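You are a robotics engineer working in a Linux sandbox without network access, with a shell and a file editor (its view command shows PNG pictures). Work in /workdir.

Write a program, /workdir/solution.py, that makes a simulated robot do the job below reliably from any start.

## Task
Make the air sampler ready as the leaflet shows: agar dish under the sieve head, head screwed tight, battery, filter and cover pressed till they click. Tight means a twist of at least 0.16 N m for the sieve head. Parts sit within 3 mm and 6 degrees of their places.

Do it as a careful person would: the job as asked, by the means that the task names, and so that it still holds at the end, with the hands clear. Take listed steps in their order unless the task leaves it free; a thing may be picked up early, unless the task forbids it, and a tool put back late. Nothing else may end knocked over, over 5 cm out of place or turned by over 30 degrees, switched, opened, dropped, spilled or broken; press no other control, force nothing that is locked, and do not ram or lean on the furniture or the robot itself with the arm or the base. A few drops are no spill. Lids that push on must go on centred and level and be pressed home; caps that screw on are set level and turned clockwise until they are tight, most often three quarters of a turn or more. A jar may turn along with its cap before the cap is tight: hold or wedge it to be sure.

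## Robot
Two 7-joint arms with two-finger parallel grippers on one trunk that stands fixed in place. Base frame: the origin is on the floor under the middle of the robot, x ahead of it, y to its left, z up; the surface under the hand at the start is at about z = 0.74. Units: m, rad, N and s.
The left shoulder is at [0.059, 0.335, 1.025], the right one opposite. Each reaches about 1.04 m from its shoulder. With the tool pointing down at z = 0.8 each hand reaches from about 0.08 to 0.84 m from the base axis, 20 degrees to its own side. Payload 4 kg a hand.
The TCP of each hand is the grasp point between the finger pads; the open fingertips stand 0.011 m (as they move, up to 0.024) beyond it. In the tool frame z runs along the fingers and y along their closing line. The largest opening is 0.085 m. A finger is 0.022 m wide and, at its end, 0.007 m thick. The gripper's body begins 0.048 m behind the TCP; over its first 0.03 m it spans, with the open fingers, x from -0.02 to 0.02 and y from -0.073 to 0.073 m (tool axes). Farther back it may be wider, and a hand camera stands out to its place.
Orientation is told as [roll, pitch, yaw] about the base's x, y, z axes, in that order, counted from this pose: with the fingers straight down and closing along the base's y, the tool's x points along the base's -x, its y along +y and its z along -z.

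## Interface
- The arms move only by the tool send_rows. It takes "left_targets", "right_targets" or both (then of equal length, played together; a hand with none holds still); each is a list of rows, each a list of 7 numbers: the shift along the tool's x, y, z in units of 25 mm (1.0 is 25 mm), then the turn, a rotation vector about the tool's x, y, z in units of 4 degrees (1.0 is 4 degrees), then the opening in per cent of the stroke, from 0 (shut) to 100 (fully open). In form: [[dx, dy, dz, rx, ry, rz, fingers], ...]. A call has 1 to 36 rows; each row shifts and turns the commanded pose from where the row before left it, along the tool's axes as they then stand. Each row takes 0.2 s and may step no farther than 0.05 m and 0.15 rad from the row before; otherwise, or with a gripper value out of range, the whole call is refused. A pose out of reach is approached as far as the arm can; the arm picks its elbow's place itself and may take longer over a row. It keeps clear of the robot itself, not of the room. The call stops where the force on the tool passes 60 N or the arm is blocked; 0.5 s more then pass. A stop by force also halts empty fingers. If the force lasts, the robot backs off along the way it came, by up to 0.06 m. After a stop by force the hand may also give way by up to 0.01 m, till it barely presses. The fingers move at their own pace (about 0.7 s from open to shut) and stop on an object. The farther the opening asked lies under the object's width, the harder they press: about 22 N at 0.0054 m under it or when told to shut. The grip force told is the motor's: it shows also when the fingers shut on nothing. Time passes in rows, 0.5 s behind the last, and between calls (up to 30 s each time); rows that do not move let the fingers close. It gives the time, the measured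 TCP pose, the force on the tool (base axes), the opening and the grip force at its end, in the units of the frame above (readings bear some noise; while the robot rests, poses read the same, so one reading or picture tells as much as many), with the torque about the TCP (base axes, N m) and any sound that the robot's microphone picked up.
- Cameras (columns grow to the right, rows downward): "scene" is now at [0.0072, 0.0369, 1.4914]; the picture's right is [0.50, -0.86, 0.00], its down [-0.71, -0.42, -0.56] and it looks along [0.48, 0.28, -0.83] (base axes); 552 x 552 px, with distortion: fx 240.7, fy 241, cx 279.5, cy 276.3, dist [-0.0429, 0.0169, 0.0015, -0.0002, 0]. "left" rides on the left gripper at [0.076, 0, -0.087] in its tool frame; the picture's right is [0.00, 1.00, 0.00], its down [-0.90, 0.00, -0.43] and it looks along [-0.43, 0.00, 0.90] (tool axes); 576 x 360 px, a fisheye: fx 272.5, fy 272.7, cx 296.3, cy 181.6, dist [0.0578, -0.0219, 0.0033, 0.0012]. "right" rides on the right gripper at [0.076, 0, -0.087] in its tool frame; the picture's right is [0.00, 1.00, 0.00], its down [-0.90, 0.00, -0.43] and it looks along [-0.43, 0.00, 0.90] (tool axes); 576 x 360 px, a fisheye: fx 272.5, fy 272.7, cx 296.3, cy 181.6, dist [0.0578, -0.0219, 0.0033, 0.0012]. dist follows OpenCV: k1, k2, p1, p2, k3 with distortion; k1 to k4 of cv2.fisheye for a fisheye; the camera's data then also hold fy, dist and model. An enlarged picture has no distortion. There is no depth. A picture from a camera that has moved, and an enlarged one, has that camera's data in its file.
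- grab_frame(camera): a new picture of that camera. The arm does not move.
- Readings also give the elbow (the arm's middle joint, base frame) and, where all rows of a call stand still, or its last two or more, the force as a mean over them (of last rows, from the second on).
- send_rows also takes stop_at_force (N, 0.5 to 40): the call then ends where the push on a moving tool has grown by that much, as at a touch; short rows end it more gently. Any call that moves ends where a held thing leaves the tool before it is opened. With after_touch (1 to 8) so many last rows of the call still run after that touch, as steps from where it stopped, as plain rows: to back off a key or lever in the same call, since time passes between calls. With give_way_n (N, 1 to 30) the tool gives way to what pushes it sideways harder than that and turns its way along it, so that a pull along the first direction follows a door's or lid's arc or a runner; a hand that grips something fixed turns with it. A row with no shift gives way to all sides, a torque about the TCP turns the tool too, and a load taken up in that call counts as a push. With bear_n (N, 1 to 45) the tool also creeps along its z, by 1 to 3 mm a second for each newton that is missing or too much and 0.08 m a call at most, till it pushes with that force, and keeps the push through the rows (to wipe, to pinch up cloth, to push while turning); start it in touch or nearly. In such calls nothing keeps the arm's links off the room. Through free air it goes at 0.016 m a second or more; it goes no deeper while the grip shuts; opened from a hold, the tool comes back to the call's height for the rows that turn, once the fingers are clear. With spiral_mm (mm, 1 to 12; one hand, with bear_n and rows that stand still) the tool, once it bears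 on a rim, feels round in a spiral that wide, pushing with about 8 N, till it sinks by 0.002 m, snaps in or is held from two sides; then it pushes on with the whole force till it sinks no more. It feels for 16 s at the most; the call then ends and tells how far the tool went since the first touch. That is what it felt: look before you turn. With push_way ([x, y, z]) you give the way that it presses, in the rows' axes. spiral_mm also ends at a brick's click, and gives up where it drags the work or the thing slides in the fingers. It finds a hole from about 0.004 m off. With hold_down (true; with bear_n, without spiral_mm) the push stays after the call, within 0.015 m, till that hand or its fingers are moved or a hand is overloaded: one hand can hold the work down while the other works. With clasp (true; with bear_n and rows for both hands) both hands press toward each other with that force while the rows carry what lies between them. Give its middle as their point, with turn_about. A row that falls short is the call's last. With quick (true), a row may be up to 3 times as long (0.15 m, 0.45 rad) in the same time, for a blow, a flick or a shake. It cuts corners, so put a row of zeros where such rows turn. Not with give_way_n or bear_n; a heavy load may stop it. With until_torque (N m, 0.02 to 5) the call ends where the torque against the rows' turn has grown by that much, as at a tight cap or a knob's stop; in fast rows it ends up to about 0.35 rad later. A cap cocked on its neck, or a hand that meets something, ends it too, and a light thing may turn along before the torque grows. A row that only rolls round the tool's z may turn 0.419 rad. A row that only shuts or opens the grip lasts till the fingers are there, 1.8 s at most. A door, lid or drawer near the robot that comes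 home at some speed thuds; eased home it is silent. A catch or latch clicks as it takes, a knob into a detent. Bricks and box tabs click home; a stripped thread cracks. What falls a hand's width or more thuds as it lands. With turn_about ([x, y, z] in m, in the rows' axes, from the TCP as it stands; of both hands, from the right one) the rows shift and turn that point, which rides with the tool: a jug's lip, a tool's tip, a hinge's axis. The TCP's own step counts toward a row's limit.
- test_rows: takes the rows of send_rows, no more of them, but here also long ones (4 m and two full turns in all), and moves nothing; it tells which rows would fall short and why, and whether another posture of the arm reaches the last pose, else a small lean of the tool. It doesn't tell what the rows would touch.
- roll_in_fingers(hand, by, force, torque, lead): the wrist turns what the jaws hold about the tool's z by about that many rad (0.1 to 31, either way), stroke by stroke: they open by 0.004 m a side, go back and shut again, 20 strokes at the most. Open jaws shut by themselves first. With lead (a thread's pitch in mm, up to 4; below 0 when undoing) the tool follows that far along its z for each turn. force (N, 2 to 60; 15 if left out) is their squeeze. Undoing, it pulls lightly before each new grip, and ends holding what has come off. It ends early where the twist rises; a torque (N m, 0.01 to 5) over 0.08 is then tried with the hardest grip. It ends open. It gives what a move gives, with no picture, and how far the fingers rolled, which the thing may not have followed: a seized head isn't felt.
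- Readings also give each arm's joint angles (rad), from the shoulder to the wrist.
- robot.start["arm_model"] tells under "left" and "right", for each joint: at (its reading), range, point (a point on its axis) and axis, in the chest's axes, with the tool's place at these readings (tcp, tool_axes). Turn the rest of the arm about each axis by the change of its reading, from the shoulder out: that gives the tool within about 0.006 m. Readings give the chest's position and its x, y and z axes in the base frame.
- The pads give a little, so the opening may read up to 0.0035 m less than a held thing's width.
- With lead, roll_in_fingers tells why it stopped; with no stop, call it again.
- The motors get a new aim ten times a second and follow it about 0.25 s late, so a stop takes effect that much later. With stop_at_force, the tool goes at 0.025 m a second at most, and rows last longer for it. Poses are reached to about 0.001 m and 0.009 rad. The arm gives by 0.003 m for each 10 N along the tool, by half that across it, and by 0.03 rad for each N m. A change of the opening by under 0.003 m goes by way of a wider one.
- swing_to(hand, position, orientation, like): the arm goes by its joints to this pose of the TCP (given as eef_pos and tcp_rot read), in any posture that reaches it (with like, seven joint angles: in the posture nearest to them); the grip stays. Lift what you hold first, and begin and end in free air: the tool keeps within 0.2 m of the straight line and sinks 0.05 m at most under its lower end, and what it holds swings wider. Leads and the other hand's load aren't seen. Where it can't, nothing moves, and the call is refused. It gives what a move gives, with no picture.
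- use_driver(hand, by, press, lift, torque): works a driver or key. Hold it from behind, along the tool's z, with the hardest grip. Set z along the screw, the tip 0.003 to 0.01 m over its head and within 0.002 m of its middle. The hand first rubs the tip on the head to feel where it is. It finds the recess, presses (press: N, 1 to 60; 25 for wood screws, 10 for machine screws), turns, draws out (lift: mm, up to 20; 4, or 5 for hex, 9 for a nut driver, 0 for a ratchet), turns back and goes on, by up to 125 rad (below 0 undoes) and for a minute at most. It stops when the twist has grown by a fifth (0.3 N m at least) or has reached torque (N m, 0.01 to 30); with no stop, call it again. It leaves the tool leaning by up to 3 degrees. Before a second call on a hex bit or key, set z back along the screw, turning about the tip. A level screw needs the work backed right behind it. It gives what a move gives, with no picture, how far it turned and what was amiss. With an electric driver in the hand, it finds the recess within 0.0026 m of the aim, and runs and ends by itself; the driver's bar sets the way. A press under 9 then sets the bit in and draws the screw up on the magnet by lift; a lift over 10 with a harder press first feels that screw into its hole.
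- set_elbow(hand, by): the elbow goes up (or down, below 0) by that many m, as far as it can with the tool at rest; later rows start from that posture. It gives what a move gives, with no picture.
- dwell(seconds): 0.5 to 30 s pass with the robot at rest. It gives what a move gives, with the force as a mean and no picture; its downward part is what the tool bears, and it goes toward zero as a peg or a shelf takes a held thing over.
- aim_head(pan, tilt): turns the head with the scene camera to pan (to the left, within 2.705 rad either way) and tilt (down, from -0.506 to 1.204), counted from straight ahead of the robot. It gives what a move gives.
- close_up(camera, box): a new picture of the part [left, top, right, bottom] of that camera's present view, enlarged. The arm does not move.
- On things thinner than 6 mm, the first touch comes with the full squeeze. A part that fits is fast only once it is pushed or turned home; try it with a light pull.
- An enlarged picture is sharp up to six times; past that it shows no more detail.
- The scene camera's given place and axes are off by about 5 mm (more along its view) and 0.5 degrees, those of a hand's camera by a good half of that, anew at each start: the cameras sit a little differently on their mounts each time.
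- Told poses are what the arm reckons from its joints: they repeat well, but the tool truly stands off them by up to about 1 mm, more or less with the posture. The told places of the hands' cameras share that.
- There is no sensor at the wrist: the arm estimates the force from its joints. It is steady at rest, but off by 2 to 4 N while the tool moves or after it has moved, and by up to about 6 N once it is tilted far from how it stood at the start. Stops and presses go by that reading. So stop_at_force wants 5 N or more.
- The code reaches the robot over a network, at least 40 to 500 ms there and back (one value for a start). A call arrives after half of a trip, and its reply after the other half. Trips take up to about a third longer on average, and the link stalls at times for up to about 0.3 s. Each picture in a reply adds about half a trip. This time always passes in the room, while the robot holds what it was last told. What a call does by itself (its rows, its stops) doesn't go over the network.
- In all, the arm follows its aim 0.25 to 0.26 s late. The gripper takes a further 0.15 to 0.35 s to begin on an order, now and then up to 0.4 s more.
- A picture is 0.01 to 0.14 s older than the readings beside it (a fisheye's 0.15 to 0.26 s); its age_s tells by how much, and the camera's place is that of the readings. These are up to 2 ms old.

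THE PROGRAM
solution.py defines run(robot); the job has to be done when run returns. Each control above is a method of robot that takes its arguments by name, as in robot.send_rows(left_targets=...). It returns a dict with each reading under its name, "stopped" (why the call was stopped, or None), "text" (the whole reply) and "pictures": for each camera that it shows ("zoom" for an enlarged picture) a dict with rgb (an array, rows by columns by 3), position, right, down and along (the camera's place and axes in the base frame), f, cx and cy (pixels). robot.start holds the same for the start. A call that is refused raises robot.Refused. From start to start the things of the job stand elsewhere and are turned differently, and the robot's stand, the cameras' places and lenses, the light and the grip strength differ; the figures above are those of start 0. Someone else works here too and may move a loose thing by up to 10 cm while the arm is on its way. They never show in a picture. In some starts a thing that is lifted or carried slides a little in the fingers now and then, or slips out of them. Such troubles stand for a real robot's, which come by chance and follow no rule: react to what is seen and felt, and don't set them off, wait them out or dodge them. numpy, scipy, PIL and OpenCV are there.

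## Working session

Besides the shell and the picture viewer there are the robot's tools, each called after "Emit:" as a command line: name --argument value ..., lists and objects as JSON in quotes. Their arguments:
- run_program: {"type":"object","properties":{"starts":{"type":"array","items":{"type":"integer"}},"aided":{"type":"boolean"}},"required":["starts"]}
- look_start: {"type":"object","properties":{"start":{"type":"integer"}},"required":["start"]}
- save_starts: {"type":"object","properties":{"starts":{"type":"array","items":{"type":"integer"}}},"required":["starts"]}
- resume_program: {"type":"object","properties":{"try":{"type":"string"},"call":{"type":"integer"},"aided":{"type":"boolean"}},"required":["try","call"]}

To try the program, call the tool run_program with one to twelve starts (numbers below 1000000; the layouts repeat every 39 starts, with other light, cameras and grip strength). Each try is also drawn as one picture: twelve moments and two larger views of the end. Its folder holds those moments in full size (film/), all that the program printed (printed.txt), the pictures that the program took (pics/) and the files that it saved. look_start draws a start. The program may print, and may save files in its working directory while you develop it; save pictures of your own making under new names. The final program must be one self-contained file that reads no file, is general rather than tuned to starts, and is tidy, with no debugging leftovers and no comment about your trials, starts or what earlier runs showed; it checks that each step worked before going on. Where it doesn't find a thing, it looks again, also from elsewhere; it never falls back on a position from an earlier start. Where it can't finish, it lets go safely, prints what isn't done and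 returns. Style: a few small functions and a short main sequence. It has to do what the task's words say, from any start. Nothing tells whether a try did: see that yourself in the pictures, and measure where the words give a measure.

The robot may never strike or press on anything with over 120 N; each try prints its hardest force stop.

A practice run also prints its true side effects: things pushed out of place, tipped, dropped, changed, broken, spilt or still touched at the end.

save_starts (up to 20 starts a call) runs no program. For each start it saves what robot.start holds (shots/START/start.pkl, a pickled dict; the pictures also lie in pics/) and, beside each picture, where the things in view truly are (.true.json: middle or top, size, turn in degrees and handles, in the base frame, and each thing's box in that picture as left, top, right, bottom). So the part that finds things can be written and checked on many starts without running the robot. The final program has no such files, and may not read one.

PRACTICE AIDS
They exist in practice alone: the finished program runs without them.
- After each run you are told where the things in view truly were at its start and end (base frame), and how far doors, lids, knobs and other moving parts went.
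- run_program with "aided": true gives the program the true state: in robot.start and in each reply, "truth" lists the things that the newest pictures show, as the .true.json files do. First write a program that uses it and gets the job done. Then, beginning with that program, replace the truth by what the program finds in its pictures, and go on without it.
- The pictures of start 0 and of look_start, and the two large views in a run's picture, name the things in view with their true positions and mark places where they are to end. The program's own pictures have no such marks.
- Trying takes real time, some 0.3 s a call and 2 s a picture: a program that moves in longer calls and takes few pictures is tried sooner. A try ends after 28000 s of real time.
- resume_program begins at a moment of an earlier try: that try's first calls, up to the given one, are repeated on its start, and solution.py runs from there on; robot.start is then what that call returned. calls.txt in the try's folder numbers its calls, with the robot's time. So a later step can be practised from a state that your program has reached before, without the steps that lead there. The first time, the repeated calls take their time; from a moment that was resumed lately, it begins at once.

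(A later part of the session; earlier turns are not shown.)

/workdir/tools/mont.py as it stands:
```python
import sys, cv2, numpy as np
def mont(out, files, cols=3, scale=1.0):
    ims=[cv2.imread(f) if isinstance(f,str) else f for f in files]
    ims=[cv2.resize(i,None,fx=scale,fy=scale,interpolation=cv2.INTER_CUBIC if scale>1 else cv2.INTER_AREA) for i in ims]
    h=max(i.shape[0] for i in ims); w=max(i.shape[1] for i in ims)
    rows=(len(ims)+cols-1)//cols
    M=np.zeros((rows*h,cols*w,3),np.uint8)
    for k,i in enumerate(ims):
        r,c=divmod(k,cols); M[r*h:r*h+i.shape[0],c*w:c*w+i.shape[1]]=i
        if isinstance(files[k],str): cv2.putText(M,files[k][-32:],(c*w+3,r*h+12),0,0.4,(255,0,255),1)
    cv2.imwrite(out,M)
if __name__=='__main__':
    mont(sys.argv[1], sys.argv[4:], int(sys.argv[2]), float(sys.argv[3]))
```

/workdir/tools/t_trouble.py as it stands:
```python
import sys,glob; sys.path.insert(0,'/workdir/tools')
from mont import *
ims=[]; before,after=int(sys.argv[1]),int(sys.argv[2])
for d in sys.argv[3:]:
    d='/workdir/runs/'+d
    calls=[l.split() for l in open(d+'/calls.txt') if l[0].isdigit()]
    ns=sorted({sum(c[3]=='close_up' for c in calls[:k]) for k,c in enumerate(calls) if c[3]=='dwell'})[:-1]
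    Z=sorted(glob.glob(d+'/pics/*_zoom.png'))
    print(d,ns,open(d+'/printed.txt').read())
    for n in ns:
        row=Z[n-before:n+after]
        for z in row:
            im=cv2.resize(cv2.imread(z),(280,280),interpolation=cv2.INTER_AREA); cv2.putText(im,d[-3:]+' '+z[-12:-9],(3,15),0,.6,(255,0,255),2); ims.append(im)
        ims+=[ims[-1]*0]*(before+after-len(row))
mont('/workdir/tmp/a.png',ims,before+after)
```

Emit:
run_program --starts '[7840,7842,7845,7847,7850,7853,7855,7859,7861,7864,7866,7870]'

```text
start 7840: the program ran to its end; ended at 340 s after 167 calls; force stops 0; side effects: none; picture: runs/052_start7840/film.png
truly, at the start (base frame, m): air sampler middle [0.364, 0.406, 0.772], turned -69.0 degrees; agar dish middle [0.226, 0.614, 0.747], turned -118.0 degrees; battery pack middle [0.39, 0.601, 0.765], turned -9.0 degrees; exhaust filter middle [0.473, 0.642, 0.764], turned 86.0 degrees; sieve head middle [0.426, 0.218, 0.756], turned 77.0 degrees; dust cover middle [0.295, 0.236, 0.753], turned -110.0 degrees; leaflet middle [0.566, 0.392, 0.887], turned -91.0 degrees
truly, at the end (base frame, m): air sampler middle [0.364, 0.406, 0.772], turned -69.0 degrees; agar dish middle [0.384, 0.355, 0.807], turned -115.0 degrees; battery pack middle [0.34, 0.47, 0.813], turned -69.0 degrees; exhaust filter middle [0.36, 0.418, 0.814], turned 88.0 degrees; sieve head middle [0.383, 0.355, 0.808], turned 75.0 degrees; dust cover middle [0.383, 0.355, 0.831], turned -108.0 degrees; tin middle [0.128, 0.93, 0.748], turned -90.0 degrees
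The air sampler is ready.

start 7842: the program ran to its end; ended at 352 s after 163 calls; force stops 0; side effects: none; picture: runs/052_start7842/film.png
truly, at the start (base frame, m): air sampler middle [0.345, 0.317, 0.772], turned -32.0 degrees; agar dish middle [0.434, 0.185, 0.747], turned 82.0 degrees; battery pack middle [0.306, 0.491, 0.765], turned -122.0 degrees; exhaust filter middle [0.289, 0.554, 0.764], turned 172.0 degrees; sieve head middle [0.319, 0.096, 0.756], turned 141.0 degrees; dust cover middle [0.442, 0.089, 0.753], turned 60.0 degrees; leaflet middle [0.549, 0.395, 0.887], turned -88.0 degrees
truly, at the end (base frame, m): air sampler middle [0.345, 0.317, 0.772], turned -32.0 degrees; agar dish middle [0.391, 0.288, 0.807], turned 82.0 degrees; battery pack middle [0.287, 0.353, 0.814], turned 148.0 degrees; exhaust filter middle [0.335, 0.324, 0.814], turned 170.0 degrees; sieve head middle [0.392, 0.288, 0.808], turned 138.0 degrees; dust cover middle [0.392, 0.288, 0.831], turned 58.0 degrees; tin middle [0.128, 0.88, 0.748], turned -90.0 degrees; logger middle [0.058, 0.955, 0.748], turned -6.0 degrees
The air sampler is ready.

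start 7845: the program ran to its end; ended at 455 s after 184 calls; force stops 0; side effects: none; picture: runs/052_start7845/film.png
truly, at the start (base frame, m): air sampler middle [0.641, -0.113, 0.772], turned -131.0 degrees; agar dish middle [0.546, -0.049, 0.747], turned 11.0 degrees; battery pack middle [0.603, 0.036, 0.765], turned 72.0 degrees; exhaust filter middle [0.696, 0.165, 0.764], turned 156.0 degrees; sieve head middle [0.531, -0.342, 0.756], turned -49.0 degrees; dust cover middle [0.386, -0.263, 0.753], turned -37.0 degrees; leaflet middle [0.759, -0.179, 0.887], turned -135.0 degrees
truly, at the end (base frame, m): air sampler middle [0.641, -0.113, 0.772], turned -131.0 degrees; agar dish middle [0.604, -0.155, 0.807], turned 12.0 degrees; battery pack middle [0.685, -0.062, 0.814], turned 49.0 degrees; exhaust filter middle [0.648, -0.104, 0.814], turned 155.0 degrees; sieve head middle [0.604, -0.155, 0.808], turned -49.0 degrees; dust cover middle [0.604, -0.155, 0.831], turned -41.0 degrees
Trouble: the head is no longer where it was
The air sampler is ready.

start 7847: the program ran to its end; ended at 426 s after 185 calls; force stops 0; side effects: none; picture: runs/052_start7847/film.png
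truly, at the start (base frame, m): air sampler middle [0.634, -0.049, 0.772], turned -167.0 degrees; agar dish middle [0.48, -0.015, 0.747], turned 140.0 degrees; battery pack middle [0.577, 0.096, 0.765], turned 102.0 degrees; exhaust filter middle [0.791, 0.065, 0.764], turned 25.0 degrees; sieve head middle [0.547, -0.232, 0.756], turned 38.0 degrees; dust cover middle [0.381, -0.265, 0.753], turned -108.0 degrees; leaflet middle [0.759, -0.179, 0.887], turned -135.0 degrees
truly, at the end (base frame, m): air sampler middle [0.634, -0.049, 0.772], turned -167.0 degrees; agar dish middle [0.581, -0.062, 0.807], turned 148.0 degrees; battery pack middle [0.7, -0.034, 0.813], turned 13.0 degrees; exhaust filter middle [0.646, -0.046, 0.814], turned -66.0 degrees; sieve head middle [0.581, -0.061, 0.808], turned 1.0 degrees; dust cover middle [0.581, -0.061, 0.831], turned -108.0 degrees
truly, parts that move: sample box right lid wing turns from 90 (shut) to 0 (open) degrees: 0 at the start, 0 to 0 on the way, 0 at the end; sample box right back ear turns from 90 (shut) to 0 (open) degrees: 0 at the start, 0 to 0 on the way, 0 at the end
Trouble: the filter is no longer where it was
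The air sampler is ready.

start 7850: the program ran to its end; ended at 420 s after 195 calls; force stops 0; side effects: none; picture: runs/052_start7850/film.png
truly, at the start (base frame, m): air sampler middle [0.404, 0.378, 0.772], turned -69.0 degrees; agar dish middle [0.238, 0.179, 0.747], turned -61.0 degrees; battery pack middle [0.325, 0.561, 0.765], turned 125.0 degrees; exhaust filter middle [0.325, 0.678, 0.764], turned -51.0 degrees; sieve head middle [0.375, 0.212, 0.756], turned -45.0 degrees; dust cover middle [0.267, 0.08, 0.753], turned 70.0 degrees; leaflet middle [0.563, 0.36, 0.887], turned -90.0 degrees
truly, at the end (base frame, m): air sampler middle [0.404, 0.378, 0.772], turned -69.0 degrees; agar dish middle [0.423, 0.326, 0.807], turned -81.0 degrees; battery pack middle [0.38, 0.441, 0.813], turned 111.0 degrees; exhaust filter middle [0.4, 0.389, 0.814], turned -59.0 degrees; sieve head middle [0.423, 0.326, 0.808], turned -48.0 degrees; dust cover middle [0.423, 0.326, 0.831], turned 72.0 degrees; tin middle [0.128, 0.88, 0.748], turned -90.0 degrees; logger middle [0.058, 0.955, 0.748], turned -6.0 degrees
truly, parts that move: sample box right lid wing turns from 90 (shut) to 0 (open) degrees: 0 at the start, 0 to 0 on the way, 0 at the end; sample box right back ear turns from 90 (shut) to 0 (open) degrees: 0 at the start, 0 to 0 on the way, 0 at the end; sample box right side turns from 90 (shut) to 0 (open) degrees: 0 at the start, 0 to 0 on the way, 0 at the end
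Trouble: stopped in row 5 (left hand): the held thing left the tool; the commanded pose is now the measured one
The air sampler is ready.

start 7853: the program ran to its end; ended at 474 s after 219 calls; force stops 0; side effects: none; picture: runs/052_start7853/film.png
truly, at the start (base frame, m): air sampler middle [0.319, 0.406, 0.772], turned -91.0 degrees; agar dish middle [0.3, 0.1, 0.747], turned 77.0 degrees; battery pack middle [0.276, 0.579, 0.765], turned 173.0 degrees; exhaust filter middle [0.462, 0.636, 0.764], turned -136.0 degrees; sieve head middle [0.341, 0.229, 0.756], turned -57.0 degrees; dust cover middle [0.433, 0.089, 0.753], turned -111.0 degrees; tin middle [0.128, 0.83, 0.748], turned -90.0 degrees; desiccant middle [0.198, 0.9, 0.748], turned 7.0 degrees; logger middle [0.058, 0.905, 0.748], turned -6.0 degrees; leaflet middle [0.553, 0.323, 0.887], turned -90.0 degrees
truly, at the end (base frame, m): air sampler middle [0.319, 0.406, 0.772], turned -91.0 degrees; agar dish middle [0.319, 0.35, 0.807], turned 59.0 degrees; battery pack middle [0.32, 0.474, 0.814], turned 90.0 degrees; exhaust filter middle [0.319, 0.418, 0.814], turned -137.0 degrees; sieve head middle [0.319, 0.351, 0.808], turned -75.0 degrees; dust cover middle [0.319, 0.351, 0.831], turned -113.0 degrees; tin middle [0.128, 0.83, 0.748], turned -90.0 degrees; logger middle [0.058, 0.905, 0.748], turned -6.0 degrees; desiccant middle [0.198, 0.9, 0.748], turned 7.0 degrees
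truly, parts that move: sample box right back ear turns from 90 (shut) to 0 (open) degrees: 0 at the start, 0 to 0 on the way, 0 at the end; sample box right lid wing turns from 90 (shut) to 0 (open) degrees: 0 at the start, 0 to 0 on the way, 0 at the end; sample box right side turns from 90 (shut) to 0 (open) degrees: 0 at the start, 0 to 0 on the way, 0 at the end; sample box right front ear turns from 90 (shut) to 0 (open) degrees: -0 at the start, -0 to -0 on the way, -0 at the end
Trouble: stopped in row 5 (left hand): the held thing left the tool; the commanded pose is now the measured one
Trouble: the left fingers did not close on the part
The air sampler is ready.

start 7855: the program ran to its end; ended at 484 s after 261 calls; force stops 0; side effects: none; picture: runs/052_start7855/film.png
truly, at the start (base frame, m): air sampler middle [0.607, -0.023, 0.772], turned -70.0 degrees; agar dish middle [0.537, -0.175, 0.747], turned -166.0 degrees; battery pack middle [0.693, 0.09, 0.765], turned -38.0 degrees; exhaust filter middle [0.737, 0.182, 0.764], turned -81.0 degrees; sieve head middle [0.484, -0.279, 0.756], turned 82.0 degrees; dust cover middle [0.411, -0.084, 0.753], turned 17.0 degrees; leaflet middle [0.759, -0.179, 0.887], turned -135.0 degrees
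truly, at the end (base frame, m): air sampler middle [0.607, -0.023, 0.772], turned -70.0 degrees; agar dish middle [0.627, -0.075, 0.807], turned -170.0 degrees; battery pack middle [0.583, 0.04, 0.814], turned 110.0 degrees; exhaust filter middle [0.603, -0.012, 0.814], turned -90.0 degrees; sieve head middle [0.626, -0.075, 0.808], turned 95.0 degrees; dust cover middle [0.626, -0.075, 0.831], turned 12.0 degrees
Trouble: stopped in row 1 (left hand): the held thing left the tool; the commanded pose is now the measured one
Trouble: the battery is no longer where it was
The air sampler is ready.

start 7859: the program ran to its end; ended at 329 s after 173 calls; force stops 0; side effects: none; picture: runs/052_start7859/film.png
truly, at the start (base frame, m): air sampler middle [0.563, -0.039, 0.772], turned 123.0 degrees; agar dish middle [0.487, -0.148, 0.747], turned 150.0 degrees; battery pack middle [0.746, 0.179, 0.765], turned -175.0 degrees; exhaust filter middle [0.65, 0.103, 0.764], turned -95.0 degrees; sieve head middle [0.713, 0.03, 0.756], turned -87.0 degrees; dust cover middle [0.458, -0.243, 0.753], turned 91.0 degrees; leaflet middle [0.717, -0.154, 0.887], turned -135.0 degrees
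truly, at the end (base frame, m): air sampler middle [0.563, -0.039, 0.772], turned 122.0 degrees; agar dish middle [0.533, 0.007, 0.807], turned 148.0 degrees; battery pack middle [0.6, -0.096, 0.813], turned 123.0 degrees; exhaust filter middle [0.57, -0.049, 0.814], turned -93.0 degrees; sieve head middle [0.534, 0.008, 0.808], turned -83.0 degrees; dust cover middle [0.534, 0.008, 0.831], turned 94.0 degrees
The air sampler is ready.

start 7861: the program ran to its end; ended at 393 s after 168 calls; force stops 0; side effects: none; picture: runs/052_start7861/film.png
truly, at the start (base frame, m): air sampler middle [0.517, -0.092, 0.772], turned -30.0 degrees; agar dish middle [0.57, 0.026, 0.747], turned 78.0 degrees; battery pack middle [0.643, 0.055, 0.765], turned -121.0 degrees; exhaust filter middle [0.619, 0.141, 0.764], turned 40.0 degrees; sieve head middle [0.434, -0.253, 0.756], turned -118.0 degrees; dust cover middle [0.331, -0.195, 0.753], turned 16.0 degrees; leaflet middle [0.724, -0.144, 0.887], turned -135.0 degrees
truly, at the end (base frame, m): air sampler middle [0.517, -0.092, 0.772], turned -30.0 degrees; agar dish middle [0.565, -0.12, 0.807], turned 80.0 degrees; battery pack middle [0.458, -0.058, 0.813], turned 150.0 degrees; exhaust filter middle [0.506, -0.086, 0.814], turned 45.0 degrees; sieve head middle [0.564, -0.12, 0.808], turned -115.0 degrees; dust cover middle [0.564, -0.12, 0.831], turned -15.0 degrees
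The air sampler is ready.

start 7864: the program ran to its end; ended at 364 s after 172 calls; force stops 0; side effects: none; picture: runs/052_start7864/film.png
truly, at the start (base frame, m): air sampler middle [0.684, -0.086, 0.772], turned -129.0 degrees; agar dish middle [0.59, -0.376, 0.747], turned 164.0 degrees; battery pack middle [0.565, -0.01, 0.765], turned 56.0 degrees; exhaust filter middle [0.626, 0.051, 0.764], turned -140.0 degrees; sieve head middle [0.505, -0.138, 0.756], turned -62.0 degrees; dust cover middle [0.423, -0.236, 0.753], turned -174.0 degrees; leaflet middle [0.806, -0.183, 0.887], turned -133.0 degrees
truly, at the end (base frame, m): air sampler middle [0.684, -0.086, 0.772], turned -129.0 degrees; agar dish middle [0.65, -0.13, 0.807], turned 174.0 degrees; battery pack middle [0.726, -0.033, 0.814], turned 51.0 degrees; exhaust filter middle [0.691, -0.077, 0.814], turned -139.0 degrees; sieve head middle [0.649, -0.129, 0.808], turned -66.0 degrees; dust cover middle [0.649, -0.129, 0.831], turned -170.0 degrees
The air sampler is ready.

start 7866: the program ran to its end; ended at 412 s after 192 calls; force stops 0; side effects: none; picture: runs/052_start7866/film.png
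truly, at the start (base frame, m): air sampler middle [0.578, 0.039, 0.772], turned -145.0 degrees; agar dish middle [0.344, -0.163, 0.747], turned 113.0 degrees; battery pack middle [0.747, 0.304, 0.765], turned 151.0 degrees; exhaust filter middle [0.759, 0.105, 0.764], turned 124.0 degrees; sieve head middle [0.402, 0.107, 0.756], turned -24.0 degrees; dust cover middle [0.389, -0.048, 0.753], turned -175.0 degrees; leaflet middle [0.731, -0.069, 0.887], turned -135.0 degrees
truly, at the end (base frame, m): air sampler middle [0.578, 0.039, 0.772], turned -145.0 degrees; agar dish middle [0.533, 0.007, 0.807], turned 98.0 degrees; battery pack middle [0.633, 0.078, 0.813], turned -144.0 degrees; exhaust filter middle [0.588, 0.046, 0.814], turned 33.0 degrees; sieve head middle [0.533, 0.007, 0.808], turned -20.0 degrees; dust cover middle [0.533, 0.007, 0.831], turned -178.0 degrees
truly, parts that move: sample box right back ear turns from 90 (shut) to 0 (open) degrees: 0 at the start, 0 to 0 on the way, 0 at the end; sample box right lid wing turns from 90 (shut) to 0 (open) degrees: 0 at the start, 0 to 0 on the way, 0 at the end; sample box right side turns from 90 (shut) to 0 (open) degrees: 0 at the start, 0 to 0 on the way, 0 at the end
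Trouble: the filter is no longer where it was
The air sampler is ready.

start 7870: the program ran to its end; ended at 325 s after 163 calls; force stops 0; side effects: none; picture: runs/052_start7870/film.png
truly, at the start (base frame, m): air sampler middle [0.349, 0.478, 0.772], turned 23.0 degrees; agar dish middle [0.276, 0.15, 0.747], turned -157.0 degrees; battery pack middle [0.38, 0.345, 0.765], turned -64.0 degrees; exhaust filter middle [0.251, 0.626, 0.764], turned 89.0 degrees; sieve head middle [0.39, 0.227, 0.756], turned 146.0 degrees; dust cover middle [0.496, 0.085, 0.753], turned -56.0 degrees; leaflet middle [0.536, 0.457, 0.887], turned -90.0 degrees
truly, at the end (base frame, m): air sampler middle [0.349, 0.478, 0.772], turned 23.0 degrees; agar dish middle [0.4, 0.5, 0.807], turned 165.0 degrees; battery pack middle [0.287, 0.451, 0.813], turned 23.0 degrees; exhaust filter middle [0.338, 0.473, 0.814], turned 92.0 degrees; sieve head middle [0.4, 0.5, 0.808], turned 150.0 degrees; dust cover middle [0.4, 0.5, 0.831], turned -52.0 degrees; tin middle [0.128, 0.93, 0.748], turned -90.0 degrees
The air sampler is ready.
```

```bash
cd /workdir && python3 tools/t_trouble.py 2 2 runs/052_start7850 runs/052_start7853 runs/052_start7855 && ls -la tmp/a.png
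```

```text
Traceback (most recent call last):
  File "/workdir/tools/t_trouble.py", line 6, in <module>
    calls=[l.split() for l in open(d+'/calls.txt') if l[0].isdigit()]
                              ~~~~^^^^^^^^^^^^^^^^
FileNotFoundError: [Errno 2] No such file or directory: '/workdir/runs/runs/052_start7850/calls.txt'
```

View /workdir/runs/052_start7853/film.png

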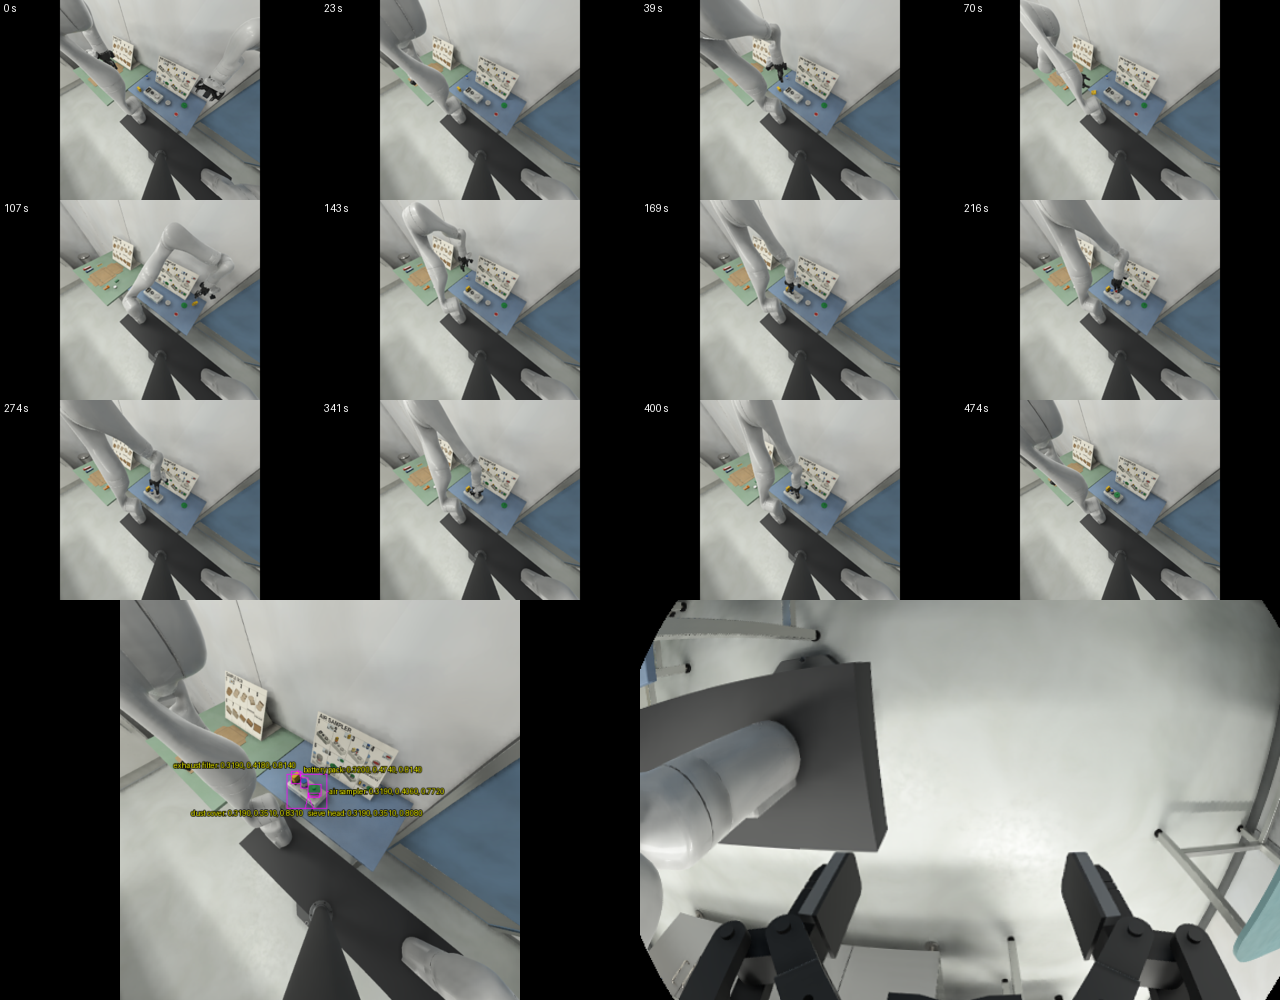

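```bash
cd /workdir && sed -n 1,420p solution.py
```

```text
"""Makes the air sampler ready in the leaflet's order: battery, filter, dish, sieve head, cover.

Things are modelled as a few rounded blocks. The same blocks serve to find them in pictures, to
measure them by their outlines and to keep the hands clear of them. Poses are 4 x 4 matrices.
"""
from collections import Counter, namedtuple
from copy import copy
from functools import lru_cache
from itertools import product

import cv2
import numpy as np
from numpy.linalg import inv
from scipy.spatial.transform import Rotation

MM = 0.001
TABLE_Z = 0.74
UP = np.array([0.0, 0.0, 1.0])
TOOL_DOWN = np.diag([-1.0, 1.0, -1.0, 1.0])


# ------------------------------------------------------------------------------------- shapes

Solid = namedtuple("Solid", "colour x y low high half_x half_y corner bevel under wall")


def block(colour, length, width, low, high, x=0, y=0, corner=0, bevel=0, under=0, wall=np.inf):
    """An upright block in mm, rounded at its corners, its upper edge and its under edge."""
    sizes = (x, y, low, high, length / 2, width / 2, corner, bevel, under, wall)
    return Solid(colour, *(MM * size for size in sizes))


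def disc(colour, diameter, low, high, **details):
    return block(colour, diameter, diameter, low, high, corner=diameter / 2, **details)


SHAPES = {
    "table": [block("table", 780, 425, -1, 0)],
    "leaflet": [block("print", 426, 245, -4, 2, y=182.5), block("not table", 420, 70, -3, 0, y=35)],
    "sampler": [block("white", 200, 96, 4, 48, corner=6, bevel=6, under=6),
                block("dark", 33, 55, 48, 63, x=-68), disc("dark", 33, 48, 60, x=-12),
                disc("metal", 58, 48, 51, x=55, bevel=1), disc(None, 47, 51, 65, x=55)],
    "battery": [block("yellow", 22, 44, 0, 40, under=1.6), block("black", 22.4, 44.4, 40, 46),
                block("yellow", 22, 44, 46, 50.7, bevel=1.6)],
    "filter": [disc("blue", 31.9, 44.2, 49, bevel=1), disc("blue", 31.9, 11, 15),
               disc("white", 31.9, 15, 44.2), disc("blue", 17, 0, 11)],
    "dish": [disc("red", 35.9, 6, 6.1), disc("rim", 36.9, 15.1, 15.11),
             disc(None, 36, 0, 6), disc(None, 38, 0, 15, wall=1)],
    "head": [disc("metal", 52.6, 32.2, 32.21), disc("holes", 35.3, 32.2, 32.21), disc(None, 54.6, 0, 31.2)],
    "cover": [disc("green", 61.5, 0, 10, bevel=1.3), disc(None, 18, 10, 27)],
    "fallen dish": [disc("pink", 37.6, 0, 6), disc("white", 37.6, 6, 15)],
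    "fallen head": [disc("metal", 55, 0, 32.2, bevel=1), disc("metal", 55.2, -0.1, -0.09),
                    disc("metal", 49.4, -0.1, -0.09), disc("holes", 35.3, 32.3, 32.31)],
}
SHAPES["upturned head"] = SHAPES["fallen head"]
FALLEN_LOOKS = {"dish": "fallen dish", "head": "fallen head"}
# What the hands keep away from, with a margin: in the table's, the leaflet's and the base frame.
ROOM = [block(None, 3000, 900, -50, 0), block(None, 4000, 400, 0, 1500, y=395),
        block(None, 1000, 900, 0, 40, x=-1160), block(None, 200, 320, 0, 40, x=-590, y=-340),
        block(None, 1000, 400, 0, 320, x=-1090, y=215)]
BOARD = [block(None, 428, 330, -60, 4, y=150)]
TRUNK = [block(None, 270, 920, 840, 910), disc(None, 150, 900, 1600),
         disc(None, 140, 900, 1400, x=60, y=330), disc(None, 140, 900, 1400, x=60, y=-330)]
IDLE_HAND = [block(None, 175, 160, -400, 20, x=25, corner=50)]
# The grey flanks and the rubber faces of the open finger pads, in a frame along the closing line.
ACROSS = np.array([[1.0, 0, 0, 0], [0, 0, -1, 0], [0, 1, 0, 0], [0, 0, 0, 1]])
OPEN_PADS = [solid for side in (-1, 1) for solid in (
    block("metal", 0.01, 34.1, side * 46.6 - 2.5, side * 46.6 + 2.5, x=11, y=-9.55),
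    block("black", 22.3, 44, side * 43.4 - 0.75, side * 43.4 + 0.75, y=-11, corner=5))]

# In the sampler's frame: a part's place along it, and the height of its foot at the mouth and when
# seated. Over the part's foot: the fingertips and the middle of the hold. Its widths to the fingers.
Part = namedtuple("Part", "x mouth seat tips hold widths")
PARTS = {name: Part(*(MM * np.array(size) for size in sizes)) for name, sizes in {
    "battery": (-68, 63, 48, 21, 38, (44, 22)),
    "filter": (-12, 60, 49, 22, 37, (32,)),
    "dish": (55, 65, 60, 7.5, 13, (38,)),
    "head": (55, 65, 61, 15, 25, (54,)),
    "cover": (55, 84, 77, 13, 22, (18,)),
}.items()}
CLICKING = ("battery", "filter", "cover")
COLOURFUL = ("battery", "filter", "dish", "cover")


def fingertip(opening):
    """How far the fingertips stand beyond the TCP; the fingers swing on 57 mm links."""
    return np.sqrt(0.05715 ** 2 - (opening / 2 - 0.005) ** 2) - 0.0324


def hand_solids(opening):
    """The palm and the pad, back and knuckle of both fingers, in the tool frame."""
    tip, half = fingertip(opening) / MM, opening / 2 / MM
    layers = [(23, 0, 7.5, 38, 0), (18, 7, 14, 45, 7), (38, 2, 34, 100, 40)]
    return [block(None, 41, 76, -100, -48)] + [
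        block(None, width, outer - inner, tip - back, tip - front, y=side * (half + (inner + outer) / 2))
        for width, inner, outer, back, front in layers for side in (-1, 1)]


def hand_balls(opening):
    """Centres and radii of balls that fill the hand, its camera and the wrist, in the tool frame."""
    tip, half = fingertip(opening) / MM, opening / 2 / MM
    finger = [(x, half + 3.5, tip - 3.5, 4) for x in (-8, 0, 8)]
    finger += [(x, half + 7, tip - back, 7.5) for x in (-4, 4) for back in (14, 24, 34)]
    finger += [(x, half + 18, tip - 54, 16) for x in (-4, 4)] + [(0, half / 2 + 33, -54, 20), (0, 50, -75, 22)]
    body = [(0, 0, -90, 42), (0, 0, -135, 46), (0, 0, -185, 48), (0, 0, -245, 50), (0, 0, -310, 60),
            (82, 0, -102, 27), (60, 0, -125, 22), (-48, 0, -125, 25), (50, 25, -170, 28), (50, -25, -170, 28)]
    balls = MM * np.array(body + finger + [(x, -y, z, radius) for x, y, z, radius in finger])
    return balls[:, :3], balls[:, 3]


# ----------------------------------------------------------------------------------- geometry

def frame(position=(0, 0, 0), yaw=0.0, pitch=0.0, roll=0.0):
    """A pose, or a stack of poses if the arguments are arrays."""
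    angles = np.stack(np.broadcast_arrays(roll, pitch, yaw), -1)
    shape = np.broadcast_shapes(angles.shape, np.shape(position))[:-1]
    turn = Rotation.from_euler("xyz", angles.reshape(-1, 3)).as_matrix()
    pose = np.tile(np.eye(4), shape + (1, 1))
    pose[..., :3, :3] = turn.reshape(angles.shape + (3,))
    pose[..., :3, 3] = position
    return pose


def angles_of(pose):
    """Yaw, pitch and roll of a pose."""
    return Rotation.from_matrix(pose[:3, :3]).as_euler("ZYX")


def gap(pose, other):
    return np.linalg.norm(pose[..., :3, 3] - other[..., :3, 3], axis=-1)


def grid(xs, ys, zs=(0.0,)):
    return np.stack(np.meshgrid(xs, ys, zs), -1).reshape(-1, 3)


def spins(count):
    """Turns about z, evenly spread over the circle."""
    return frame(yaw=np.arange(count) * 2 * np.pi / count)


def turn_between(poses, other):
    """Roughly the angle between poses."""
    return np.abs(poses - other)[..., :3, :3].max((-2, -1))


def combined(poses, others):
    """Each of some poses followed by each of some others."""
    return (poses[:, None] @ others).reshape(-1, 4, 4)


def shifted(pose, offset):
    return frame(offset) @ pose


def carry(pose, points):
    """Points given in the frame of a pose (or of each of a stack), in the frame outside it."""
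    return points @ np.swapaxes(pose[..., :3, :3], -1, -2) + pose[..., None, :3, 3]


def distance_to(solid, points):
    """Signed distance from points, in the frame of a thing, to one of its solids."""
    dx = np.abs(points[..., 0] - solid.x) - solid.half_x + solid.corner
    dy = np.abs(points[..., 1] - solid.y) - solid.half_y + solid.corner
    side = np.hypot(dx.clip(0), dy.clip(0)) + np.maximum(dx, dy).clip(None, 0) - solid.corner
    side = np.maximum(side, -side - solid.wall)
    over = np.maximum(solid.low - points[..., 2], points[..., 2] - solid.high)
    return np.hypot(side.clip(0), over.clip(0)) + np.maximum(side, over).clip(None, 0)


def distance(bodies, points):
    """Signed distance from points to the nearest of some (solids, pose) bodies."""
    nearest = np.ones(points.shape[:-1])
    for solids, pose in bodies:
        local = (points - pose[:3, 3]) @ pose[:3, :3]
        for solid in solids:
            nearest = np.minimum(nearest, distance_to(solid, local))
    return nearest


@lru_cache(maxsize=None)
def vertices(solid):
    """Points whose convex hull is the solid."""
    angle = (np.arange(64) + 0.5) * np.pi / 32
    way = np.stack([np.cos(angle), np.sin(angle)], 1)
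    arc = [(1 - np.sin(a), 1 - np.cos(a)) for a in np.linspace(0, np.pi / 2, 5)]
    levels = ([(solid.high - solid.bevel * depth, solid.bevel * inset) for depth, inset in arc]
              + [(solid.low + solid.under * depth, solid.under * inset) for depth, inset in arc])
    rings = []
    for z, inset in levels:
        radius = max(solid.corner - inset, 0)
        core = np.array([solid.half_x, solid.half_y]) - inset - radius
        rings.append(np.c_[np.sign(way) * core + way * radius + [solid.x, solid.y], np.full(64, z)])
    return np.unique(np.vstack(rings), axis=0)


def hull(solids):
    return np.vstack([vertices(solid) for solid in solids])


def height_of(name):
    return max(solid.high for solid in SHAPES[name])


def body_of(name):
    return max(SHAPES[name], key=lambda solid: solid.half_x * solid.half_y * (solid.high - solid.low))


def end_for_end(name):
    """The half turn that swaps the ends of a part's widest stretch."""
    wide = hull([solid for solid in SHAPES[name] if solid.half_x > 0.9 * body_of(name).half_x])[:, 2]
    return frame((wide.min() + wide.max()) * UP, roll=np.pi)


def grounded(name, pose):
    """The pose, raised or lowered till the thing's lowest point is at height 0."""
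    return shifted(pose, -carry(pose, hull(SHAPES[name]))[:, 2].min() * UP)


# ------------------------------------------------------------------------------------- vision

SPANS = (16, 10, 6, 4, 2.5, 2.5)    # how far off, in pixels, the rounds of a fit look for edges


def ramp(value, zero, one):
    return np.clip((value - zero) / (one - zero), 0, 1)


def colour_maps(rgb):
    """How much each pixel has each colour; the table, the bluest bright area, tells the light's cast."""
    image = cv2.GaussianBlur(rgb, (0, 0), 0.8) + 8
    red, blue = (np.log(image[..., k] / image[..., 1]) for k in (0, 2))
    light = image.mean(2)
    blueness = np.where((blue - red < 0.55) & (np.abs(blue + red) < 0.13) & (light > 80), blue - red, -1)
    table = blueness >= np.percentile(blueness, 97) - 0.18
    table &= light > 0.8 * np.percentile(light[table], 90)
    red, blue = red - np.median(red[table]) - 0.15, blue - np.median(blue[table]) + 0.18
    light = light / np.median(light[table])
    plain = ramp(np.hypot(red, blue), 0.19, 0.11)
    maps = {
        "yellow": ramp(-blue, 0.3, 0.6) * ramp(np.abs(red - 0.15), 0.5, 0.3),
        "green": ramp(np.minimum(-red, -blue), 0.15, 0.3) * ramp(-red, 0.28, 0.45),
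        "blue": ramp(blue - red, 0.62, 0.85) * ramp(blue, 0.2, 0.35),
        "red": ramp(red, 0.08, 0.25) * ramp(blue, -0.4, -0.2),
        "pink": ramp(red, -0.01, 0.05) * ramp(np.hypot(red, blue - 0.05), 0.25, 0.18) * ramp(light, 0.5, 0.7),
        "white": plain * ramp(light, 0.6, 0.85),
        "metal": plain * ramp(light, 0.3, 0.5),
        "dark": ramp(np.hypot(red, blue), 0.4, 0.25) * ramp(light, 0.95, 0.75),
        "black": ramp(light, 0.7, 0.5),
    }
    maps["table"] = ramp(np.hypot(red + 0.15, blue - 0.18), 0.18, 0.1) * ramp(light, 0.45, 0.6)
    maps["not table"] = 1 - maps["table"]
    maps["rim"] = cv2.GaussianBlur(light, (0, 0), 1.0) / cv2.GaussianBlur(light, (0, 0), 2.5) - 1
    maps["holes"] = -maps["rim"]
    maps["print"] = ramp(cv2.GaussianBlur(np.abs(maps["rim"]), (0, 0), 5), 0.006, 0.016) * maps["not table"]
    return maps


def camera_pose(picture):
    pose = np.eye(4)
    pose[:3] = np.transpose([picture[key] for key in ("right", "down", "along", "position")])
    return pose


class View:
    """A picture, the pose of its camera and the bodies that screen a part of it."""

    def __init__(self, picture, pose=None, screens=()):
        self.picture, self.screens = picture, list(screens)
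        self.pose = camera_pose(picture) if pose is None else pose
        self.rgb = picture["rgb"].astype(np.float32)
        self.maps = colour_maps(self.rgb)
        self.is_close = self.pose[2, 3] < TABLE_Z + 0.5

    def behind(self, bodies):
        view = copy(self)
        view.screens = self.screens + bodies
        return view

    def project(self, points):
        local = (points - self.pose[:3, 3]) @ self.pose[:3, :3]
        centre = np.array([self.picture["cx"], self.picture["cy"]]) - 0.5
        return local[..., :2] / local[..., 2:].clip(0.01) * self.picture["f"] + centre

    def holds(self, pixels):
        return ((pixels > 3) & (pixels < np.array(self.rgb.shape[1::-1]) - 4)).all(-1)

    def unhidden(self, points, bodies):
        rays = points + np.multiply.outer(np.geomspace(0.004, 0.8, 60), self.pose[:3, 3] - points)
        return distance(bodies, rays).min(0) > -0.2 * MM

    def shows(self, points):
        return self.holds(self.project(points)) & self.unhidden(points, self.screens)


def sample(image, pixels):
    """Values of an image at rows of pixel positions."""
    return cv2.remap(image, pixels.astype(np.float32), None, cv2.INTER_LINEAR,
                     borderMode=cv2.BORDER_REPLICATE)


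def outline(view, corners, pose):
    """Points on the silhouette round some corners of a thing, and their outward picture normals."""
    pixels = view.project(carry(pose, corners))
    loop = cv2.convexHull(pixels.astype(np.float32), returnPoints=False)[:, 0]
    start, end = loop, np.roll(loop, -1)
    sides = pixels[end] - pixels[start]
    lengths = np.linalg.norm(sides, axis=1) + 1e-9
    ends = np.cumsum(lengths)
    along = np.arange(0.5, ends[-1], max(3, ends[-1] / 250))
    k = np.searchsorted(ends, along)
    back = ((ends[k] - along) / lengths[k])[:, None]
    normals = np.c_[sides[k, 1], -sides[k, 0]] / lengths[k, None]
    return corners[start[k]] * back + corners[end[k]] * (1 - back), normals


def find_edges(view, colour, pixels, normals, span):
    """Along each normal, the nearby edge at which the colour ends, and how distinct it is."""
    steps = np.arange(-span - 3, span + 3.25, 0.5)
    lines = pixels[:, None] + steps[:, None] * normals[:, None]
    across = normals[:, None, ::-1] * [1, -1]
    profile = sum(sample(view.rgb, lines + k * across) for k in (-1, 0, 1)) / 3
    slope = np.linalg.norm(np.roll(profile, -2, 1) - np.roll(profile, 2, 1), axis=2)
    share = sample(view.maps[colour], lines)
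    gate = np.maximum(np.roll(share, 4, 1) * (1 - np.roll(share, -4, 1)), 0.3 * (span < 5))
    if colour == "metal":
        gate = 0.7
    elif colour in ("rim", "holes"):
        gate, slope = 1.0, 300 * share.clip(0)
    peak = (slope >= np.roll(slope, 1, 1)) & (slope > np.roll(slope, -1, 1)) & (np.abs(steps) <= span)
    merit = peak * gate * ramp(slope, 6, 40)
    rows, k = np.arange(len(pixels)), (merit * np.sqrt(slope) / (1 + (steps / span) ** 2)).argmax(1)
    before, at, after = (slope[rows, k + i] for i in (-1, 0, 1))
    offset = steps[k] + 0.25 * ((after - before) / (2 * at - before - after + 1e-6)).clip(-1, 1)
    return pixels + offset[:, None] * normals, merit[rows, k]


def match_outline(view, solids, pose, span):
    """Visible outline points of a thing, with their normals, matched pixels and weights."""
    matches = [(np.zeros((0, 3)), np.zeros((0, 2)), np.zeros((0, 2)), np.zeros(0))]
    for solid in solids:
        if solid.colour in (None, "print"):
            continue
        points, normals = outline(view, vertices(solid), pose)
        pixels = view.project(carry(pose, points))
        in_front = view.screens + [([other for other in solids if other != solid], pose)]
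        seen = view.holds(pixels) & view.unhidden(carry(pose, points), in_front)
        if seen.any():
            points, normals, pixels = points[seen], normals[seen], pixels[seen]
            matches.append((points, normals, *find_edges(view, solid.colour, pixels, normals, span)))
    return [np.concatenate(column) for column in zip(*matches)]


def fit(view, solids, guess, slack, axes=None, spans=SPANS):
    """Moves a thing till its outline lies on the picture's edges.

    slack is how unsure the guess is along and about the x, y and z of a frame (a level one by default).
    Gives the pose and the share of the visible outline that an edge bears out.
    """
    def moved(change):
        x, y, z, roll, pitch, yaw = np.moveaxis(change * slack, -1, 0)
        return axes @ frame(np.stack([x, y, z], -1), yaw, pitch, roll) @ inv(axes) @ guess

    axes = frame(guess[:3, 3]) if axes is None else axes
    change = np.zeros(6)
    for span in spans:
        points, normals, found, merit = match_outline(view, solids, moved(change), span)
        if len(points) < 12:
            return guess, 0.0
        for _ in range(4):
            trials = moved(change + np.vstack([np.zeros(6), 0.01 * np.eye(6)]))
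            errors = ((view.project(carry(trials, points)) - found) * normals).sum(-1)
            error, slopes = errors[0], (errors[1:] - errors[0]) / 0.01
            weighted = slopes * merit / (1 + (error / (0.2 * span)) ** 2) / span ** 2
            change = change - np.linalg.solve(weighted @ slopes.T + np.eye(6), weighted @ error + change)
    near_enough = np.clip(0.5 * MM * view.picture["f"] / gap(view.pose, guess), 1.2, 2)
    return moved(change), np.mean((merit > 0.08) & (np.abs(error) < near_enough))


def borne_out(view, solids, pose, support):
    """How many points of a thing's outline lie on edges of the picture."""
    return support * len(match_outline(view, solids, pose, SPANS[-1])[0])


def best_fit(fits):
    return max(fits, key=lambda result: result[1])


def refit(view, solids, pose, slack, axes=None):
    """Measures a thing anew, both as if it had moved a little and as if it had not."""
    return best_fit(fit(view, solids, pose, slack, axes, spans) for spans in (SPANS, SPANS[2:]))


def colour_score(view, solids, turn, places):
    """For a thing turned so at each place: how well it has its colours, and lacks them round about."""
    def share(colour, points):
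        pixels = view.project(places[:, None] + points)
        return cv2.remap(view.maps[colour], pixels.astype(np.float32), None, cv2.INTER_LINEAR).mean(1)

    middle, spread = shifted(turn, places.mean(0)), np.linspace(-0.92, 0.92, 7)
    coloured, shares, weights = [s for s in solids if s.colour not in (None, "rim", "holes")], 0, 1e-6
    for solid in coloured:
        points = grid(solid.x + solid.half_x * spread, solid.y + solid.half_y * spread,
                      np.linspace(solid.low, solid.high, 7)[1::2])
        points = points[distance_to(solid, points) < 1e-6]
        seen = view.unhidden(carry(middle, points), [([s for s in solids if s != solid], middle)])
        if seen.any():
            shares += seen.mean() * share(solid.colour, carry(turn, points[seen]))
            weights += seen.mean()
    points, normals = outline(view, hull(coloured), middle)
    halo = carry(turn, points) + (5 * MM + 0.06 * solids[0].half_x) * normals @ view.pose[:3, :2].T
    return shares / weights - 0.7 * share(solids[0].colour, halo[::len(halo) // 40 + 1])


def search(view, solids, places, turns, count, least_score):
    """The few most likely, distinct poses of a thing among some places and turns."""
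    main, found = solids[0], []
    probes = grid([-0.4 * main.half_x, 0.4 * main.half_x], [-0.7 * main.half_y, 0.7 * main.half_y],
                  [(main.low + main.high) / 2])
    middles = places + carry(np.array(turns), probes).mean((0, 1))
```

```bash
cd /workdir && python3 tools/t_trouble.py 2 2 052_start7850 052_start7853 052_start7855 && ls -la tmp/a.png
```

```text
/workdir/runs/052_start7850 [9] Trouble: stopped in row 5 (left hand): the held thing left the tool; the commanded pose is now the measured one
The air sampler is ready.

/workdir/runs/052_start7853 [9, 27] Trouble: stopped in row 5 (left hand): the held thing left the tool; the commanded pose is now the measured one
Trouble: the left fingers did not close on the part
The air sampler is ready.

/workdir/runs/052_start7855 [9, 16] Trouble: stopped in row 1 (left hand): the held thing left the tool; the commanded pose is now the measured one
Trouble: the battery is no longer where it was
The air sampler is ready.

-rw-r--r-- 1 agent agent 2193301 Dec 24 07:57 tmp/a.png
```

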